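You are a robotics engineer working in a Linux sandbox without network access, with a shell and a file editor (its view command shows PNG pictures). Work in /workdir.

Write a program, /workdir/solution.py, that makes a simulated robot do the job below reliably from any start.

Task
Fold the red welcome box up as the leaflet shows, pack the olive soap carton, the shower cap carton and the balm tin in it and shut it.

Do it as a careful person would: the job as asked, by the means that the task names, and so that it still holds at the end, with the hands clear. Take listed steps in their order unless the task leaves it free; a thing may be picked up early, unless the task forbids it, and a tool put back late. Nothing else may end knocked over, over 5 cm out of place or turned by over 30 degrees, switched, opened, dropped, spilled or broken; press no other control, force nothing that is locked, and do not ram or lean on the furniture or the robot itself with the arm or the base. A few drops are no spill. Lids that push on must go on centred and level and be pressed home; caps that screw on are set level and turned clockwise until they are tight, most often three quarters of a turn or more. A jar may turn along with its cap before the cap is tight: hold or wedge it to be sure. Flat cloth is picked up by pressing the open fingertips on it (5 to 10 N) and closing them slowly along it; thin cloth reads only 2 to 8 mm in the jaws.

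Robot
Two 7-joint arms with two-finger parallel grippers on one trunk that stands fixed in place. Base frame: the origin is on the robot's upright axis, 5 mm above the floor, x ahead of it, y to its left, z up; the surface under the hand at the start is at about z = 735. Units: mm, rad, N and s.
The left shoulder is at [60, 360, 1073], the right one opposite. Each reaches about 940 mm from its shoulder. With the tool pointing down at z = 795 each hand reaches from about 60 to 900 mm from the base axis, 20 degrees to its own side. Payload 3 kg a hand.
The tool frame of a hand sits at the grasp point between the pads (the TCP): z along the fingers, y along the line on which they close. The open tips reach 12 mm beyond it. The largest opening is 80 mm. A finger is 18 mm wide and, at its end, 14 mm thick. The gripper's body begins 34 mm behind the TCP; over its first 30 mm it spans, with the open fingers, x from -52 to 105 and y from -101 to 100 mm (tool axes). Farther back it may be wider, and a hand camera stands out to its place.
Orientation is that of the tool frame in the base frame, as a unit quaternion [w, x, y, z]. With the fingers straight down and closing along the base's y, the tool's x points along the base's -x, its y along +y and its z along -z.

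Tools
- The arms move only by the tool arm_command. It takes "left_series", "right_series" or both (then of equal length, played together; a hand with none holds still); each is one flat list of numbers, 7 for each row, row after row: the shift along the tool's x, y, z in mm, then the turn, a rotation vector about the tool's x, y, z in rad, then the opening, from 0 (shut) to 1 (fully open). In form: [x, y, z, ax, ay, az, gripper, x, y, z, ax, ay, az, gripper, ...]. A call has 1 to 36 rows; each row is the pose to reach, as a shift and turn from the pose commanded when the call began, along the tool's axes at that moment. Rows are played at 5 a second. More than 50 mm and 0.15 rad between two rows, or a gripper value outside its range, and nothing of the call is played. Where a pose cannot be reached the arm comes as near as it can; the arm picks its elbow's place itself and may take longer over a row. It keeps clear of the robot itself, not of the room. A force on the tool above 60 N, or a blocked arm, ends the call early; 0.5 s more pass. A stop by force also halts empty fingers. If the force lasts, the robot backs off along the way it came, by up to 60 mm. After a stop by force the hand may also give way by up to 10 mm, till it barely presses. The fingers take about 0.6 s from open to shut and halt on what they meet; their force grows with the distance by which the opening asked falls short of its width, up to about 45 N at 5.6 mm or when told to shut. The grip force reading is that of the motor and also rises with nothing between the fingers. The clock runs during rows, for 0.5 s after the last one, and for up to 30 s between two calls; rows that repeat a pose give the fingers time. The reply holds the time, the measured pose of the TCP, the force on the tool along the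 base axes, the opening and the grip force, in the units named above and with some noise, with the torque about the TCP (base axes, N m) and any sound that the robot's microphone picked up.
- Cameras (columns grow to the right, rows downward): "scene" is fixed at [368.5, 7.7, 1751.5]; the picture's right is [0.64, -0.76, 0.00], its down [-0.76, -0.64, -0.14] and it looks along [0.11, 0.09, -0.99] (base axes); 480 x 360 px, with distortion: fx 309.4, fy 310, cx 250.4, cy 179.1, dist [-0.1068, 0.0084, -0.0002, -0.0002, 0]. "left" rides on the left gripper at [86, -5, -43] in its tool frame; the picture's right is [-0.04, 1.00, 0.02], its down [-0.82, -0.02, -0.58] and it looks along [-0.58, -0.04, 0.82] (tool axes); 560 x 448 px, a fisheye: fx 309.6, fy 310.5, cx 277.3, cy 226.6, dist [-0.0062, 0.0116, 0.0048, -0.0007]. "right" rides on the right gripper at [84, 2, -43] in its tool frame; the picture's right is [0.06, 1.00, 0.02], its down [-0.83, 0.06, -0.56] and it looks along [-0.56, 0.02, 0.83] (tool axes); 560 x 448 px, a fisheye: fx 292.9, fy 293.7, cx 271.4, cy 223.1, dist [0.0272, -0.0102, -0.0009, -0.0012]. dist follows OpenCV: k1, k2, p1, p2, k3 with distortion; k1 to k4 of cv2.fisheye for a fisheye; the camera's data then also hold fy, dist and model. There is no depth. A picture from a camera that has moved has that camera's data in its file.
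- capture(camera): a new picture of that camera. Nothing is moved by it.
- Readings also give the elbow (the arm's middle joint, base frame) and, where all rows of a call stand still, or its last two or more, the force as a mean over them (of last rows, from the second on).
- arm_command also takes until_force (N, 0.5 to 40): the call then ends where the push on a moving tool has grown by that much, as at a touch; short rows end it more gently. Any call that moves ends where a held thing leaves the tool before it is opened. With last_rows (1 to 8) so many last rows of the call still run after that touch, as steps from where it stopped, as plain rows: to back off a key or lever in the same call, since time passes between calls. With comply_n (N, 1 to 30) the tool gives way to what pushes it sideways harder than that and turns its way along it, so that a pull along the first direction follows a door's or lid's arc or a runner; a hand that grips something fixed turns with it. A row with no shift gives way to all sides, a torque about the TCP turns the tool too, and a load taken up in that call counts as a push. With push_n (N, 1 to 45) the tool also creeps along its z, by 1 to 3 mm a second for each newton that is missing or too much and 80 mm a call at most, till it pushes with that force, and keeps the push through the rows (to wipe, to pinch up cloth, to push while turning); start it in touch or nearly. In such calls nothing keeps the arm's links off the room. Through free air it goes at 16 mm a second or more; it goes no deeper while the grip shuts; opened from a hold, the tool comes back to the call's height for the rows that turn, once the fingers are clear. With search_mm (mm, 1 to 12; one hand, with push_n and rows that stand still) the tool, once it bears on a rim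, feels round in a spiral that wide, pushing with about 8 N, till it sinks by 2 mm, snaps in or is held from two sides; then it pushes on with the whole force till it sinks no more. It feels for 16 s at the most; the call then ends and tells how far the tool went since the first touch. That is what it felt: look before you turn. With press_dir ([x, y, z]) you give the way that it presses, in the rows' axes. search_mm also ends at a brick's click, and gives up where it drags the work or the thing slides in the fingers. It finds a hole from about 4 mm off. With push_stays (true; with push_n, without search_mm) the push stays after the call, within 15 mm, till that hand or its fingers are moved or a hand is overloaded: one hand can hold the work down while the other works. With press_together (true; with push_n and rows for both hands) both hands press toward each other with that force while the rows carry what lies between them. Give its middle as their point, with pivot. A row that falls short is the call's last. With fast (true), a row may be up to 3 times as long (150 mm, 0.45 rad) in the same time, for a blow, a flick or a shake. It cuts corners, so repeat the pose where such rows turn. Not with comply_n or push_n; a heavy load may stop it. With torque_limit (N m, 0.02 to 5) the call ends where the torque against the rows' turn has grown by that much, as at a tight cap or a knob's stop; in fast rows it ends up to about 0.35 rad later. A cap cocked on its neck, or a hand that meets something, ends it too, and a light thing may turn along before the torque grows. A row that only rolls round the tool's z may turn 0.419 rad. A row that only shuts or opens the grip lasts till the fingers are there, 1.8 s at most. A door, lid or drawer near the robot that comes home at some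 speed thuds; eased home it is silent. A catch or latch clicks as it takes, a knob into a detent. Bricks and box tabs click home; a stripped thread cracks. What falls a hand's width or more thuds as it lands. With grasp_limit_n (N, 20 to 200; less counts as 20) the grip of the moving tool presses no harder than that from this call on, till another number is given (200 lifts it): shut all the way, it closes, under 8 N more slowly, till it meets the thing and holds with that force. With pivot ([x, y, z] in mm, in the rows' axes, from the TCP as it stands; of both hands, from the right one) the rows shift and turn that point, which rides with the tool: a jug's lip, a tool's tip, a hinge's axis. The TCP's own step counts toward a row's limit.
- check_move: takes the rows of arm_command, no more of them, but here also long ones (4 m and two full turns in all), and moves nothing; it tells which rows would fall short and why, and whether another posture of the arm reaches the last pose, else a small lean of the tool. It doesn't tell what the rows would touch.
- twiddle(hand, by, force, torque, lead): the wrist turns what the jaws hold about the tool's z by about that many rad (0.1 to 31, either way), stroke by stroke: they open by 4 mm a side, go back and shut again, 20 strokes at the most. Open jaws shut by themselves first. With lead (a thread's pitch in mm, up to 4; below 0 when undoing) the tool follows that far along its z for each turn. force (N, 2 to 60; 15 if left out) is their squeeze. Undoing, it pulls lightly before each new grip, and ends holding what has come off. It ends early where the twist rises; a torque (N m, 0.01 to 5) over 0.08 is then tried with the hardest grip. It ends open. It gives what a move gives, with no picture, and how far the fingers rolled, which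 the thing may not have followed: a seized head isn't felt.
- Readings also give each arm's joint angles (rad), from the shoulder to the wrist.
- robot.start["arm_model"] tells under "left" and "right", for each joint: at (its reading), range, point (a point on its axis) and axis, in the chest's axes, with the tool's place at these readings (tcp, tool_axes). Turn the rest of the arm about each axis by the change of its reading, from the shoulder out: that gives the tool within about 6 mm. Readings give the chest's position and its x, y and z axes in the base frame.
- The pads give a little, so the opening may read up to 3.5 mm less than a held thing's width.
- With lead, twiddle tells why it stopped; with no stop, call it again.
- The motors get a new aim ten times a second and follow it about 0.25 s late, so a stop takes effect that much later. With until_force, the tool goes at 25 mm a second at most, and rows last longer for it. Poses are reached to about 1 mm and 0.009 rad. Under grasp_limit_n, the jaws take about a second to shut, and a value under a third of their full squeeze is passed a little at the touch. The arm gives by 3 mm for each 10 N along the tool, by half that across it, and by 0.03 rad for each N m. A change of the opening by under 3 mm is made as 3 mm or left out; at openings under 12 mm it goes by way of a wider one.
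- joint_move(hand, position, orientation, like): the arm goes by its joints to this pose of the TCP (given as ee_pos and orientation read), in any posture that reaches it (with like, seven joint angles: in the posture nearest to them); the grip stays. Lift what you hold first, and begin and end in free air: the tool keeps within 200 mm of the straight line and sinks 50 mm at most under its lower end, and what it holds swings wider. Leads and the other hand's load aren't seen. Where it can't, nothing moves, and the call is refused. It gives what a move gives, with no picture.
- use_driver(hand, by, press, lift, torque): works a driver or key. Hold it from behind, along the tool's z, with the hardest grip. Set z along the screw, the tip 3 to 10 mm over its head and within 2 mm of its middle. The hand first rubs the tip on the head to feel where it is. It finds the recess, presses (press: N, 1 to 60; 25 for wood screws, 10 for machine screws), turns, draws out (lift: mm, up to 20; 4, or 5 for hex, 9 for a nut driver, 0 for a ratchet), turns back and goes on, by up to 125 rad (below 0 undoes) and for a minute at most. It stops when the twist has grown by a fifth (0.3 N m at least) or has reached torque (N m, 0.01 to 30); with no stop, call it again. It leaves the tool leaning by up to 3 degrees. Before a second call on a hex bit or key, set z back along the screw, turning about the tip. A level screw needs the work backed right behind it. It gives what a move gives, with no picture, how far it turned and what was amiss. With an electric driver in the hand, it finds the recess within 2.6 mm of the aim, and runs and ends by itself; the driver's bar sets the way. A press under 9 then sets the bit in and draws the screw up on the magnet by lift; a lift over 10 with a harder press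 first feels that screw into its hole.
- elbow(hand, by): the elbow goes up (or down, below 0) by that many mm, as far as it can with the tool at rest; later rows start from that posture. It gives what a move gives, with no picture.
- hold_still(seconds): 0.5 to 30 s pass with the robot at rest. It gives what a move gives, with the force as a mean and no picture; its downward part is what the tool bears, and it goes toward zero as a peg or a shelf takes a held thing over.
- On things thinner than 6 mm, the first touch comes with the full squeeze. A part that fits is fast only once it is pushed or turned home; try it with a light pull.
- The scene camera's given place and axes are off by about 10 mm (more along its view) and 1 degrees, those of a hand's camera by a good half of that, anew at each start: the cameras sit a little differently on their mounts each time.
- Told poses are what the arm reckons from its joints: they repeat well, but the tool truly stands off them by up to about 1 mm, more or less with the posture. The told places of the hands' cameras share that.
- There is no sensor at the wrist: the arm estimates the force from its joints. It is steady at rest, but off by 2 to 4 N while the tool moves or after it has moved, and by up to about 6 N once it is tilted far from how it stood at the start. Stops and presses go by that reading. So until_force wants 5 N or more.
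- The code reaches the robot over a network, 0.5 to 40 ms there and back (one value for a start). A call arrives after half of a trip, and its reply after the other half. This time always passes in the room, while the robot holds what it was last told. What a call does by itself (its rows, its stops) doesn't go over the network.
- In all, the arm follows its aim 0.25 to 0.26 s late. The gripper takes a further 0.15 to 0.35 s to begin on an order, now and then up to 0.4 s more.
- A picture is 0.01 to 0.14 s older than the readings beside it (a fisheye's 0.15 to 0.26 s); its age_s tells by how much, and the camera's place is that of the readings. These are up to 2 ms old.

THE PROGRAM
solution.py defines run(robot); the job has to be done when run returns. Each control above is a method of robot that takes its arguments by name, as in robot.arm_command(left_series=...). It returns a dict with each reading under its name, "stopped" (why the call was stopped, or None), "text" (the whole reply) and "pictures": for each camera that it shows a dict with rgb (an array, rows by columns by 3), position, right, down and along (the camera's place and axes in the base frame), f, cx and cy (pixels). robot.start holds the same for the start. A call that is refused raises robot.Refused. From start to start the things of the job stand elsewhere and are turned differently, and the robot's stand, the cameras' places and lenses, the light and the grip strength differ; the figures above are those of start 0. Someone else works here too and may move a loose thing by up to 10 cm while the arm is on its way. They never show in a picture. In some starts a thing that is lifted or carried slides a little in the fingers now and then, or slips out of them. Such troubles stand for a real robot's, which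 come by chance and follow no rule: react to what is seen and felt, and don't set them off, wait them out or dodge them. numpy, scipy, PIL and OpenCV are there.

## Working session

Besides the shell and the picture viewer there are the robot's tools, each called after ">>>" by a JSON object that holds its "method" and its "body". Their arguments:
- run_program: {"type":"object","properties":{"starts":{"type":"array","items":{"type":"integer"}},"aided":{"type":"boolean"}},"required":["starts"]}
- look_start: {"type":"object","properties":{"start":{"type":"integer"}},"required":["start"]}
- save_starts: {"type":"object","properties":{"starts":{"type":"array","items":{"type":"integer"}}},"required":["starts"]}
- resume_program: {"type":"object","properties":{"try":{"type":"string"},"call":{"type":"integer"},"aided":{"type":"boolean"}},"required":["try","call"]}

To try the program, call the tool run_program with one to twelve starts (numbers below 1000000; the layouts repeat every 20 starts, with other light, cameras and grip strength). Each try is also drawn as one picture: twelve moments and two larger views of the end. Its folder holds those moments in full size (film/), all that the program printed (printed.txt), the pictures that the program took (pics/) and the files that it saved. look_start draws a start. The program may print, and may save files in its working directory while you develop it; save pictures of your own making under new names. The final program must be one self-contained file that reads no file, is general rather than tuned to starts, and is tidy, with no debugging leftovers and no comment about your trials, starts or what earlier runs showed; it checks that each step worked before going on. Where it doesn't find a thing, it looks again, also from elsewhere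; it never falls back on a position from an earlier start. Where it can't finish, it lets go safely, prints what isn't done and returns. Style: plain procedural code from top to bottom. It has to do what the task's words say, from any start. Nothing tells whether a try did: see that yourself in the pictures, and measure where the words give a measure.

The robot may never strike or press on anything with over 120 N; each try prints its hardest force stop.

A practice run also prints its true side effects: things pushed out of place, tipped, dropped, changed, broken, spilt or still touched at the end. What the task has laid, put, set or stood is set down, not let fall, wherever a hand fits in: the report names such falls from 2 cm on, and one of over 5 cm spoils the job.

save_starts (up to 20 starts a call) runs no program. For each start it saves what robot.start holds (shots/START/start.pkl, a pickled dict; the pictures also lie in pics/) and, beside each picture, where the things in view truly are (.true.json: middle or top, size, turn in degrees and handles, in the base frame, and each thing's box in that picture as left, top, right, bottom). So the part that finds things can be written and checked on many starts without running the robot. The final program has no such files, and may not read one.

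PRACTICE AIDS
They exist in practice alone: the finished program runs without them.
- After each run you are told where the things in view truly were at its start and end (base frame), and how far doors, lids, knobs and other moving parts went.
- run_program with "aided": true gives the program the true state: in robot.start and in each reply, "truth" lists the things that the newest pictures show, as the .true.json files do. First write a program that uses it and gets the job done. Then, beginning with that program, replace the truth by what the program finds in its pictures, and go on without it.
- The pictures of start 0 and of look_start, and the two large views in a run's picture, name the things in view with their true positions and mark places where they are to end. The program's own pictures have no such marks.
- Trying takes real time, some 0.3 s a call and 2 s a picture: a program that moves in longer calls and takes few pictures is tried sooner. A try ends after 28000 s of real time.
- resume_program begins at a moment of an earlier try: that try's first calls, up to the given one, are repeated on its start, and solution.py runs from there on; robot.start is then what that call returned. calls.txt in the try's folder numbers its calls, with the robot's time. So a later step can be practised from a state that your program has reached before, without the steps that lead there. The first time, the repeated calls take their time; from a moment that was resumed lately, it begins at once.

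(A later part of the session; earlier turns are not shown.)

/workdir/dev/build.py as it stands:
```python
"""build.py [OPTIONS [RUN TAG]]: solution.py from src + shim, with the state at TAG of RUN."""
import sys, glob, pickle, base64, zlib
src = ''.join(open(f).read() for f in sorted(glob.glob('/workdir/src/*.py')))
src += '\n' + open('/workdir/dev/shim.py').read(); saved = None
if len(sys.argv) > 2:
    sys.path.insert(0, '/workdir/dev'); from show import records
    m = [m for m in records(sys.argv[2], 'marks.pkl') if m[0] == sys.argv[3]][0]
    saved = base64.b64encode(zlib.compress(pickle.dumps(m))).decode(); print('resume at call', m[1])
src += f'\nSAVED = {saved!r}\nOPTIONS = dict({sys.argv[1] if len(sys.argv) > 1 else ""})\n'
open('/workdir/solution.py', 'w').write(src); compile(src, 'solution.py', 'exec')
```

>>> {"method": "run_program", "body": {"starts": [78,62,71,92,73,103]}}

```text
start 78: the program crashed; ended at 0 s after 0 calls; force stops 0; side effects: none; picture: runs/071_start78/film.png
truly, at the start (base frame, mm): red welcome box middle [567.0, 247.0, 741.0], turned 164.0 degrees; olive soap carton middle [529.0, -200.0, 753.0], turned 131.0 degrees; red welcome box inside top [567.0, 245.0, 742.0], turned 164.0 degrees; shower cap carton middle [634.0, -197.0, 752.0], turned -31.0 degrees; balm tin middle [459.0, -164.0, 751.0], turned 43.0 degrees; red welcome box front wall middle [593.0, 336.0, 741.0], turned to -0.0 degrees (shut 90.0, open 0.0); red welcome box wall top middle [601.0, 363.0, 741.0], turned to -0.0 degrees (shut 90.0, open 0.0); red welcome box left front ear middle [701.0, 305.0, 741.0], turned to -0.0 degrees (shut 90.0, open 0.0); red welcome box left side middle [675.0, 216.0, 741.0], turned to -0.0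 degrees (shut 90.0, open 0.0); red welcome box inner wall middle [609.0, 391.0, 741.0], turned to -0.0 degrees (shut 90.0, open 0.0); red welcome box right front ear middle [485.0, 367.0, 741.0], turned to -0.0 degrees (shut 90.0, open 0.0); red welcome box back wall middle [542.0, 158.0, 741.0], turned to -0.0 degrees (shut 90.0, open 0.0); red welcome box right side middle [460.0, 278.0, 741.0], turned to -0.0 degrees (shut 90.0, open 0.0); red welcome box left back ear middle [650.0, 128.0, 741.0], turned to 0.0 degrees (shut 90.0, open 0.0); red welcome box right back ear middle [434.0, 190.0, 741.0], turned to 0.0 degrees (shut 90.0, open 0.0); toiletries tray middle [549.0, -189.0, 745.0], turned 72.0 degrees
truly, at the end (base frame, mm): red welcome box middle [567.0, 247.0, 741.0], turned 164.0 degrees; olive soap carton middle [529.0, -200.0, 753.0], turned 131.0 degrees; red welcome box inside top [567.0, 245.0, 742.0], turned 164.0 degrees; shower cap carton middle [634.0, -197.0, 752.0], turned -31.0 degrees; balm tin middle [459.0, -164.0, 751.0], turned 43.0 degrees; red welcome box front wall middle [593.0, 336.0, 741.0], turned to -0.0 degrees (shut 90.0, open 0.0); red welcome box wall top middle [601.0, 363.0, 741.0], turned to -0.0 degrees (shut 90.0, open 0.0); red welcome box left front ear middle [701.0, 305.0, 741.0], turned to -0.0 degrees (shut 90.0, open 0.0); red welcome box left side middle [675.0, 216.0, 741.0], turned to -0.0 degrees (shut 90.0, open 0.0); red welcome box inner wall middle [609.0, 391.0, 741.0], turned to -0.0 degrees (shut 90.0, open 0.0); red welcome box right front ear middle [485.0, 367.0, 741.0], turned to -0.0 degrees (shut 90.0, open 0.0); red welcome box back wall middle [542.0, 158.0, 741.0], turned to -0.0 degrees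 (shut 90.0, open 0.0); red welcome box right side middle [460.0, 278.0, 741.0], turned to -0.0 degrees (shut 90.0, open 0.0); red welcome box left back ear middle [650.0, 128.0, 741.0], turned to 0.0 degrees (shut 90.0, open 0.0); red welcome box right back ear middle [434.0, 190.0, 741.0], turned to 0.0 degrees (shut 90.0, open 0.0); toiletries tray middle [549.0, -189.0, 745.0], turned 72.0 degrees
truly, parts that move: red welcome box front wall turns from 90 (shut) to 0 (open) degrees: -0 at the start, -0 to -0 on the way, -0 at the end; red welcome box wall top turns from 90 (shut) to 0 (open) degrees: -0 at the start, -0 to -0 on the way, -0 at the end; red welcome box left front ear turns from 90 (shut) to 0 (open) degrees: -0 at the start, -0 to -0 on the way, -0 at the end; red welcome box left side turns from 90 (shut) to 0 (open) degrees: -0 at the start, -0 to -0 on the way, -0 at the end; red welcome box inner wall turns from 90 (shut) to 0 (open) degrees: -0 at the start, -0 to -0 on the way, -0 at the end; red welcome box right front ear turns from 90 (shut) to 0 (open) degrees: -0 at the start, -0 to -0 on the way, -0 at the end; red welcome box back wall turns from 90 (shut) to 0 (open) degrees: -0 at the start, -0 to -0 on the way, -0 at the end; red welcome box right side turns from 90 (shut) to 0 (open) degrees: -0 at the start, -0 to -0 on the way, -0 at the end
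Traceback (most recent call last):
  File "solution.py", line 1479
    def def look_at_lid():
        ^^^
SyntaxError: invalid syntax

start 62: the program crashed; ended at 0 s after 0 calls; force stops 0; side effects: none; picture: runs/071_start62/film.png
truly, at the start (base frame, mm): red welcome box middle [559.0, 136.0, 750.0], turned -15.0 degrees; olive soap carton middle [500.0, -96.0, 763.0], turned -144.0 degrees; red welcome box inside top [559.0, 138.0, 752.0], turned -15.0 degrees; shower cap carton middle [443.0, -150.0, 762.0], turned -64.0 degrees; balm tin middle [441.0, -223.0, 762.0], turned -102.0 degrees; toiletries tray middle [460.0, -159.0, 755.0], turned 158.0 degrees; red welcome box back wall middle [582.0, 225.0, 750.0], turned to -0.0 degrees (shut 90.0, open 0.0); red welcome box left back ear middle [474.0, 253.0, 750.0], turned to 0.0 degrees (shut 90.0, open 0.0); red welcome box left side middle [450.0, 165.0, 750.0], turned to -0.0 degrees (shut 90.0, open 0.0); red welcome box left lid wing middle [508.0, 338.0, 750.0], turned to 0.0 degrees (shut 90.0, open 0.0); red welcome box lid middle [604.0, 309.0, 750.0], turned to -0.0 degrees (shut 90.0, open 0.0); red welcome box right back ear middle [690.0, 196.0, 750.0], turned to 0.0 degrees (shut 90.0, open 0.0); red welcome box front wall middle [535.0, 47.0, 750.0], turned to -0.0 degrees (shut 90.0, open 0.0); red welcome box left front ear middle [427.0, 75.0, 750.0], turned to -0.0 degrees (shut 90.0, open 0.0); red welcome box right side middle [667.0, 107.0, 750.0], turned to -0.0 degrees (shut 90.0, open 0.0); red welcome box right lid wing middle [703.0, 286.0, 750.0], turned to 0.0 degrees (shut 90.0, open 0.0)
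truly, at the end (base frame, mm): red welcome box middle [559.0, 136.0, 750.0], turned -15.0 degrees; olive soap carton middle [500.0, -96.0, 763.0], turned -144.0 degrees; red welcome box inside top [559.0, 138.0, 752.0], turned -15.0 degrees; shower cap carton middle [443.0, -150.0, 762.0], turned -64.0 degrees; balm tin middle [441.0, -223.0, 762.0], turned -102.0 degrees; toiletries tray middle [460.0, -159.0, 755.0], turned 158.0 degrees; red welcome box back wall middle [582.0, 225.0, 750.0], turned to -0.0 degrees (shut 90.0, open 0.0); red welcome box left back ear middle [474.0, 253.0, 750.0], turned to 0.0 degrees (shut 90.0, open 0.0); red welcome box left side middle [450.0, 165.0, 750.0], turned to -0.0 degrees (shut 90.0, open 0.0); red welcome box left lid wing middle [508.0, 338.0, 750.0], turned to 0.0 degrees (shut 90.0, open 0.0); red welcome box lid middle [604.0, 309.0, 750.0], turned to -0.0 degrees (shut 90.0, open 0.0); red welcome box right back ear middle [690.0, 196.0, 750.0], turned to 0.0 degrees (shut 90.0, open 0.0); red welcome box front wall middle [535.0, 47.0, 750.0], turned to -0.0 degrees (shut 90.0, open 0.0); red welcome box left front ear middle [427.0, 75.0, 750.0], turned to -0.0 degrees (shut 90.0, open 0.0); red welcome box right side middle [667.0, 107.0, 750.0], turned to -0.0 degrees (shut 90.0, open 0.0); red welcome box right lid wing middle [703.0, 286.0, 750.0], turned to 0.0 degrees (shut 90.0, open 0.0)
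truly, parts that move: red welcome box back wall turns from 90 (shut) to 0 (open) degrees: -0 at the start, -0 to -0 on the way, -0 at the end; red welcome box left back ear turns from 90 (shut) to 0 (open) degrees: 0 at the start, 0 to 0 on the way, 0 at the end; red welcome box left side turns from 90 (shut) to 0 (open) degrees: -0 at the start, -0 to -0 on the way, -0 at the end; red welcome box left lid wing turns from 90 (shut) to 0 (open) degrees: 0 at the start, 0 to 0 on the way, 0 at the end; red welcome box lid turns from 90 (shut) to 0 (open) degrees: -0 at the start, -0 to -0 on the way, -0 at the end; red welcome box right back ear turns from 90 (shut) to 0 (open) degrees: 0 at the start, 0 to 0 on the way, 0 at the end; red welcome box front wall turns from 90 (shut) to 0 (open) degrees: -0 at the start, -0 to -0 on the way, -0 at the end; red welcome box left front ear turns from 90 (shut) to 0 (open) degrees: -0 at the start, -0 to -0 on the way, -0 at the end
Traceback (most recent call last):
  File "solution.py", line 1479
    def def look_at_lid():
        ^^^
SyntaxError: invalid syntax

start 71: the program crashed; ended at 0 s after 0 calls; force stops 0; side effects: none; picture: runs/071_start71/film.png
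truly, at the start (base frame, mm): red welcome box middle [620.0, 204.0, 745.0], turned 162.0 degrees; olive soap carton middle [520.0, -197.0, 758.0], turned -96.0 degrees; red welcome box inside top [619.0, 203.0, 746.0], turned 162.0 degrees; shower cap carton middle [592.0, -187.0, 757.0], turned 140.0 degrees; balm tin middle [658.0, -162.0, 756.0], turned 133.0 degrees; red welcome box right back ear middle [485.0, 151.0, 745.0], turned to 0.0 degrees (shut 90.0, open 0.0); red welcome box back wall middle [592.0, 116.0, 745.0], turned to -0.0 degrees (shut 90.0, open 0.0); red welcome box right side middle [513.0, 238.0, 745.0], turned to -0.0 degrees (shut 90.0, open 0.0); toiletries tray middle [580.0, -182.0, 750.0], turned -76.0 degrees; red welcome box right lid wing middle [468.0, 61.0, 745.0], turned to 0.0 degrees (shut 90.0, open 0.0); red welcome box lid middle [565.0, 33.0, 745.0], turned to -0.0 degrees (shut 90.0, open 0.0); red welcome box left back ear middle [699.0, 83.0, 745.0], turned to 0.0 degrees (shut 90.0, open 0.0); red welcome box right front ear middle [541.0, 326.0, 745.0], turned to -0.0 degrees (shut 90.0, open 0.0); red welcome box front wall middle [648.0, 292.0, 745.0], turned to -0.0 degrees (shut 90.0, open 0.0); red welcome box left side middle [727.0, 170.0, 745.0], turned to -0.0 degrees (shut 90.0, open 0.0); red welcome box lid flap middle [540.0, -45.0, 745.0], turned to 0.0 degrees (shut 90.0, open 0.0)
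truly, at the end (base frame, mm): red welcome box middle [620.0, 204.0, 745.0], turned 162.0 degrees; olive soap carton middle [520.0, -197.0, 758.0], turned -96.0 degrees; red welcome box inside top [619.0, 203.0, 746.0], turned 162.0 degrees; shower cap carton middle [592.0, -187.0, 757.0], turned 140.0 degrees; balm tin middle [658.0, -162.0, 756.0], turned 133.0 degrees; red welcome box right back ear middle [485.0, 151.0, 745.0], turned to 0.0 degrees (shut 90.0, open 0.0); red welcome box back wall middle [592.0, 116.0, 745.0], turned to -0.0 degrees (shut 90.0, open 0.0); red welcome box right side middle [513.0, 238.0, 745.0], turned to -0.0 degrees (shut 90.0, open 0.0); toiletries tray middle [580.0, -182.0, 750.0], turned -76.0 degrees; red welcome box right lid wing middle [468.0, 61.0, 745.0], turned to 0.0 degrees (shut 90.0, open 0.0); red welcome box lid middle [565.0, 33.0, 745.0], turned to -0.0 degrees (shut 90.0, open 0.0); red welcome box left back ear middle [699.0, 83.0, 745.0], turned to 0.0 degrees (shut 90.0, open 0.0); red welcome box right front ear middle [541.0, 326.0, 745.0], turned to -0.0 degrees (shut 90.0, open 0.0); red welcome box front wall middle [648.0, 292.0, 745.0], turned to -0.0 degrees (shut 90.0, open 0.0); red welcome box left side middle [727.0, 170.0, 745.0], turned to -0.0 degrees (shut 90.0, open 0.0); red welcome box lid flap middle [540.0, -45.0, 745.0], turned to 0.0 degrees (shut 90.0, open 0.0)
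truly, parts that move: red welcome box right back ear turns from 90 (shut) to 0 (open) degrees: 0 at the start, 0 to 0 on the way, 0 at the end; red welcome box back wall turns from 90 (shut) to 0 (open) degrees: -0 at the start, -0 to -0 on the way, -0 at the end; red welcome box right side turns from 90 (shut) to 0 (open) degrees: -0 at the start, -0 to -0 on the way, -0 at the end; red welcome box right lid wing turns from 90 (shut) to 0 (open) degrees: 0 at the start, 0 to 0 on the way, 0 at the end; red welcome box lid turns from 90 (shut) to 0 (open) degrees: -0 at the start, -0 to -0 on the way, -0 at the end; red welcome box left back ear turns from 90 (shut) to 0 (open) degrees: 0 at the start, 0 to 0 on the way, 0 at the end; red welcome box right front ear turns from 90 (shut) to 0 (open) degrees: -0 at the start, -0 to -0 on the way, -0 at the end; red welcome box front wall turns from 90 (shut) to 0 (open) degrees: -0 at the start, -0 to -0 on the way, -0 at the end
Traceback (most recent call last):
  File "solution.py", line 1479
    def def look_at_lid():
        ^^^
SyntaxError: invalid syntax

start 92: the program crashed; ended at 0 s after 0 calls; force stops 0; side effects: none; picture: runs/071_start92/film.png
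truly, at the start (base frame, mm): red welcome box middle [492.0, 163.0, 746.0], turned 23.0 degrees; olive soap carton middle [653.0, -167.0, 759.0], turned -97.0 degrees; red welcome box inside top [491.0, 165.0, 748.0], turned 23.0 degrees; shower cap carton middle [581.0, -144.0, 758.0], turned -100.0 degrees; balm tin middle [502.0, -152.0, 758.0], turned -158.0 degrees; red welcome box back wall middle [456.0, 248.0, 746.0], turned to -0.0 degrees (shut 90.0, open 0.0); red welcome box lid middle [422.0, 328.0, 746.0], turned to -0.0 degrees (shut 90.0, open 0.0); red welcome box right back ear middle [560.0, 291.0, 746.0], turned to 0.0 degrees (shut 90.0, open 0.0); red welcome box left back ear middle [353.0, 204.0, 746.0], turned to 0.0 degrees (shut 90.0, open 0.0); red welcome box right lid wing middle [514.0, 370.0, 746.0], turned to 0.0 degrees (shut 90.0, open 0.0); red welcome box right side middle [595.0, 207.0, 746.0], turned to -0.0 degrees (shut 90.0, open 0.0); red welcome box left lid wing middle [328.0, 292.0, 746.0], turned to 0.0 degrees (shut 90.0, open 0.0); toiletries tray middle [579.0, -162.0, 751.0], turned 97.0 degrees; red welcome box left side middle [389.0, 120.0, 746.0], turned to -0.0 degrees (shut 90.0, open 0.0); red welcome box lid flap middle [390.0, 404.0, 746.0], turned to 0.0 degrees (shut 90.0, open 0.0); red welcome box front wall middle [528.0, 78.0, 746.0], turned to -0.0 degrees (shut 90.0, open 0.0)
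truly, at the end (base frame, mm): red welcome box middle [492.0, 163.0, 746.0], turned 23.0 degrees; olive soap carton middle [653.0, -167.0, 759.0], turned -97.0 degrees; red welcome box inside top [491.0, 165.0, 748.0], turned 23.0 degrees; shower cap carton middle [581.0, -144.0, 758.0], turned -100.0 degrees; balm tin middle [502.0, -152.0, 758.0], turned -158.0 degrees; red welcome box back wall middle [456.0, 248.0, 746.0], turned to -0.0 degrees (shut 90.0, open 0.0); red welcome box lid middle [422.0, 328.0, 746.0], turned to -0.0 degrees (shut 90.0, open 0.0); red welcome box right back ear middle [560.0, 291.0, 746.0], turned to 0.0 degrees (shut 90.0, open 0.0); red welcome box left back ear middle [353.0, 204.0, 746.0], turned to 0.0 degrees (shut 90.0, open 0.0); red welcome box right lid wing middle [514.0, 370.0, 746.0], turned to 0.0 degrees (shut 90.0, open 0.0); red welcome box right side middle [595.0, 207.0, 746.0], turned to -0.0 degrees (shut 90.0, open 0.0); red welcome box left lid wing middle [328.0, 292.0, 746.0], turned to 0.0 degrees (shut 90.0, open 0.0); toiletries tray middle [579.0, -162.0, 751.0], turned 97.0 degrees; red welcome box left side middle [389.0, 120.0, 746.0], turned to -0.0 degrees (shut 90.0, open 0.0); red welcome box lid flap middle [390.0, 404.0, 746.0], turned to 0.0 degrees (shut 90.0, open 0.0); red welcome box front wall middle [528.0, 78.0, 746.0], turned to -0.0 degrees (shut 90.0, open 0.0)
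truly, parts that move: red welcome box back wall turns from 90 (shut) to 0 (open) degrees: -0 at the start, -0 to -0 on the way, -0 at the end; red welcome box lid turns from 90 (shut) to 0 (open) degrees: -0 at the start, -0 to -0 on the way, -0 at the end; red welcome box right back ear turns from 90 (shut) to 0 (open) degrees: 0 at the start, 0 to 0 on the way, 0 at the end; red welcome box left back ear turns from 90 (shut) to 0 (open) degrees: 0 at the start, 0 to 0 on the way, 0 at the end; red welcome box right lid wing turns from 90 (shut) to 0 (open) degrees: 0 at the start, 0 to 0 on the way, 0 at the end; red welcome box right side turns from 90 (shut) to 0 (open) degrees: -0 at the start, -0 to -0 on the way, -0 at the end; red welcome box left lid wing turns from 90 (shut) to 0 (open) degrees: 0 at the start, 0 to 0 on the way, 0 at the end; red welcome box left side turns from 90 (shut) to 0 (open) degrees: -0 at the start, -0 to -0 on the way, -0 at the end
Traceback (most recent call last):
  File "solution.py", line 1479
    def def look_at_lid():
        ^^^
SyntaxError: invalid syntax

start 73: the program crashed; ended at 0 s after 0 calls; force stops 0; side effects: none; picture: runs/071_start73/film.png
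truly, at the start (base frame, mm): red welcome box middle [508.0, 214.0, 747.0], turned 174.0 degrees; olive soap carton middle [447.0, -182.0, 760.0], turned -23.0 degrees; red welcome box inside top [508.0, 212.0, 749.0], turned 174.0 degrees; shower cap carton middle [521.0, -225.0, 759.0], turned -133.0 degrees; balm tin middle [595.0, -259.0, 759.0], turned -77.0 degrees; fire extinguisher middle [712.0, -462.0, 912.0], turned 176.0 degrees; red welcome box left side middle [619.0, 201.0, 747.0], turned to -0.0 degrees (shut 90.0, open 0.0); red welcome box back wall middle [498.0, 122.0, 747.0], turned to -0.0 degrees (shut 90.0, open 0.0); toiletries tray middle [529.0, -206.0, 752.0], turned -113.0 degrees; red welcome box left back ear middle [609.0, 110.0, 747.0], turned to 0.0 degrees (shut 90.0, open 0.0); red welcome box front wall middle [518.0, 305.0, 747.0], turned to -0.0 degrees (shut 90.0, open 0.0); red welcome box left front ear middle [629.0, 293.0, 747.0], turned to -0.0 degrees (shut 90.0, open 0.0); red welcome box wall top middle [521.0, 334.0, 747.0], turned to -0.0 degrees (shut 90.0, open 0.0); red welcome box right side middle [396.0, 226.0, 747.0], turned to -0.0 degrees (shut 90.0, open 0.0); red welcome box right back ear middle [386.0, 135.0, 747.0], turned to 0.0 degrees (shut 90.0, open 0.0); red welcome box lid middle [488.0, 36.0, 747.0], turned to -0.0 degrees (shut 90.0, open 0.0)
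truly, at the end (base frame, mm): red welcome box middle [508.0, 214.0, 747.0], turned 174.0 degrees; olive soap carton middle [447.0, -182.0, 760.0], turned -23.0 degrees; red welcome box inside top [508.0, 212.0, 749.0], turned 174.0 degrees; shower cap carton middle [521.0, -225.0, 759.0], turned -133.0 degrees; balm tin middle [595.0, -259.0, 759.0], turned -77.0 degrees; fire extinguisher middle [712.0, -462.0, 912.0], turned 176.0 degrees; red welcome box left side middle [619.0, 201.0, 747.0], turned to -0.0 degrees (shut 90.0, open 0.0); red welcome box back wall middle [498.0, 122.0, 747.0], turned to -0.0 degrees (shut 90.0, open 0.0); toiletries tray middle [529.0, -206.0, 752.0], turned -113.0 degrees; red welcome box left back ear middle [609.0, 110.0, 747.0], turned to 0.0 degrees (shut 90.0, open 0.0); red welcome box front wall middle [518.0, 305.0, 747.0], turned to -0.0 degrees (shut 90.0, open 0.0); red welcome box left front ear middle [629.0, 293.0, 747.0], turned to -0.0 degrees (shut 90.0, open 0.0); red welcome box wall top middle [521.0, 334.0, 747.0], turned to -0.0 degrees (shut 90.0, open 0.0); red welcome box right side middle [396.0, 226.0, 747.0], turned to -0.0 degrees (shut 90.0, open 0.0); red welcome box right back ear middle [386.0, 135.0, 747.0], turned to 0.0 degrees (shut 90.0, open 0.0); red welcome box lid middle [488.0, 36.0, 747.0], turned to -0.0 degrees (shut 90.0, open 0.0)
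truly, parts that move: red welcome box left side turns from 90 (shut) to 0 (open) degrees: -0 at the start, -0 to -0 on the way, -0 at the end; red welcome box back wall turns from 90 (shut) to 0 (open) degrees: -0 at the start, -0 to -0 on the way, -0 at the end; red welcome box left back ear turns from 90 (shut) to 0 (open) degrees: 0 at the start, 0 to 0 on the way, 0 at the end; red welcome box front wall turns from 90 (shut) to 0 (open) degrees: -0 at the start, -0 to -0 on the way, -0 at the end; red welcome box left front ear turns from 90 (shut) to 0 (open) degrees: -0 at the start, -0 to -0 on the way, -0 at the end; red welcome box wall top turns from 90 (shut) to 0 (open) degrees: -0 at the start, -0 to -0 on the way, -0 at the end; red welcome box right side turns from 90 (shut) to 0 (open) degrees: -0 at the start, -0 to -0 on the way, -0 at the end; red welcome box right back ear turns from 90 (shut) to 0 (open) degrees: 0 at the start, 0 to 0 on the way, 0 at the end
Traceback (most recent call last):
  File "solution.py", line 1479
    def def look_at_lid():
        ^^^
SyntaxError: invalid syntax

start 103: the program crashed; ended at 0 s after 0 calls; force stops 0; side effects: none; picture: runs/071_start103/film.png
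truly, at the start (base frame, mm): red welcome box middle [461.0, 357.0, 734.0], turned 8.0 degrees; olive soap carton middle [429.0, -38.0, 748.0], turned 5.0 degrees; red welcome box inside top [461.0, 359.0, 736.0], turned 8.0 degrees; shower cap carton middle [400.0, -103.0, 746.0], turned 88.0 degrees; balm tin middle [392.0, -196.0, 746.0], turned -33.0 degrees; toiletries tray middle [412.0, -105.0, 739.0], turned 163.0 degrees; red welcome box left side middle [350.0, 342.0, 734.0], turned to -0.0 degrees (shut 90.0, open 0.0); red welcome box front wall middle [474.0, 266.0, 734.0], turned to -0.0 degrees (shut 90.0, open 0.0); red welcome box back wall middle [449.0, 449.0, 734.0], turned to -0.0 degrees (shut 90.0, open 0.0); red welcome box wall top middle [478.0, 237.0, 734.0], turned to -0.0 degrees (shut 90.0, open 0.0); red welcome box left front ear middle [363.0, 251.0, 734.0], turned to -0.0 degrees (shut 90.0, open 0.0); red welcome box left back ear middle [338.0, 433.0, 734.0], turned to 0.0 degrees (shut 90.0, open 0.0); red welcome box inner wall middle [481.0, 209.0, 734.0], turned to -0.0 degrees (shut 90.0, open 0.0); red welcome box right side middle [572.0, 372.0, 734.0], turned to -0.0 degrees (shut 90.0, open 0.0); red welcome box right front ear middle [585.0, 281.0, 734.0], turned to -0.0 degrees (shut 90.0, open 0.0); red welcome box right back ear middle [560.0, 463.0, 734.0], turned to 0.0 degrees (shut 90.0, open 0.0)
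truly, at the end (base frame, mm): red welcome box middle [461.0, 357.0, 734.0], turned 8.0 degrees; olive soap carton middle [429.0, -38.0, 748.0], turned 5.0 degrees; red welcome box inside top [461.0, 359.0, 736.0], turned 8.0 degrees; shower cap carton middle [400.0, -103.0, 746.0], turned 88.0 degrees; balm tin middle [392.0, -196.0, 746.0], turned -33.0 degrees; toiletries tray middle [412.0, -105.0, 739.0], turned 163.0 degrees; red welcome box left side middle [350.0, 342.0, 734.0], turned to -0.0 degrees (shut 90.0, open 0.0); red welcome box front wall middle [474.0, 266.0, 734.0], turned to -0.0 degrees (shut 90.0, open 0.0); red welcome box back wall middle [449.0, 449.0, 734.0], turned to -0.0 degrees (shut 90.0, open 0.0); red welcome box wall top middle [478.0, 237.0, 734.0], turned to -0.0 degrees (shut 90.0, open 0.0); red welcome box left front ear middle [363.0, 251.0, 734.0], turned to -0.0 degrees (shut 90.0, open 0.0); red welcome box left back ear middle [338.0, 433.0, 734.0], turned to 0.0 degrees (shut 90.0, open 0.0); red welcome box inner wall middle [481.0, 209.0, 734.0], turned to -0.0 degrees (shut 90.0, open 0.0); red welcome box right side middle [572.0, 372.0, 734.0], turned to -0.0 degrees (shut 90.0, open 0.0); red welcome box right front ear middle [585.0, 281.0, 734.0], turned to -0.0 degrees (shut 90.0, open 0.0); red welcome box right back ear middle [560.0, 463.0, 734.0], turned to 0.0 degrees (shut 90.0, open 0.0)
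truly, parts that move: red welcome box left side turns from 90 (shut) to 0 (open) degrees: -0 at the start, -0 to -0 on the way, -0 at the end; red welcome box front wall turns from 90 (shut) to 0 (open) degrees: -0 at the start, -0 to -0 on the way, -0 at the end; red welcome box back wall turns from 90 (shut) to 0 (open) degrees: -0 at the start, -0 to -0 on the way, -0 at the end; red welcome box wall top turns from 90 (shut) to 0 (open) degrees: -0 at the start, -0 to -0 on the way, -0 at the end; red welcome box left front ear turns from 90 (shut) to 0 (open) degrees: -0 at the start, -0 to -0 on the way, -0 at the end; red welcome box left back ear turns from 90 (shut) to 0 (open) degrees: 0 at the start, 0 to 0 on the way, 0 at the end; red welcome box inner wall turns from 90 (shut) to 0 (open) degrees: -0 at the start, -0 to -0 on the way, -0 at the end; red welcome box right side turns from 90 (shut) to 0 (open) degrees: -0 at the start, -0 to -0 on the way, -0 at the end
Traceback (most recent call last):
  File "solution.py", line 1479
    def def look_at_lid():
        ^^^
SyntaxError: invalid syntax
```

```bash
cd /workdir && cat dev/ed.py; sed -i 's/^def def /def /' src/80_shut.py && python3 dev/build.py "tolerate=8" && (python3 -m pyflakes solution.py 2>&1 | head); rm -rf runs/071_*; tail -30 src/80_shut.py | head -5
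```

```text
def sub(p,*pairs):
    import glob
    p=glob.glob('/workdir/src/'+p+'*')[0] if p[0].isdigit() else p
    s=open(p).read()
    for a,b in zip(pairs[::2],pairs[1::2]):
        assert a in s,(p,a); s=s.replace(a,b)
    open(p,'w').write(s)
def swap(p,first,nxt,text):
    import glob
    p=glob.glob('/workdir/src/'+p+'*')[0] if p[0].isdigit() else p
    s=open(p).read(); a=s.index(first); b=s.index(nxt,a+1) if nxt else len(s)
    open(p,'w').write(s[:a]+text+s[b:])
python3.13: No module named pyflakes
def look_at_lid():
    look({"back wall": (0, 92), "lid": (0, 96), "flap": (0, 100)}, 0)


def lid_slope():
```

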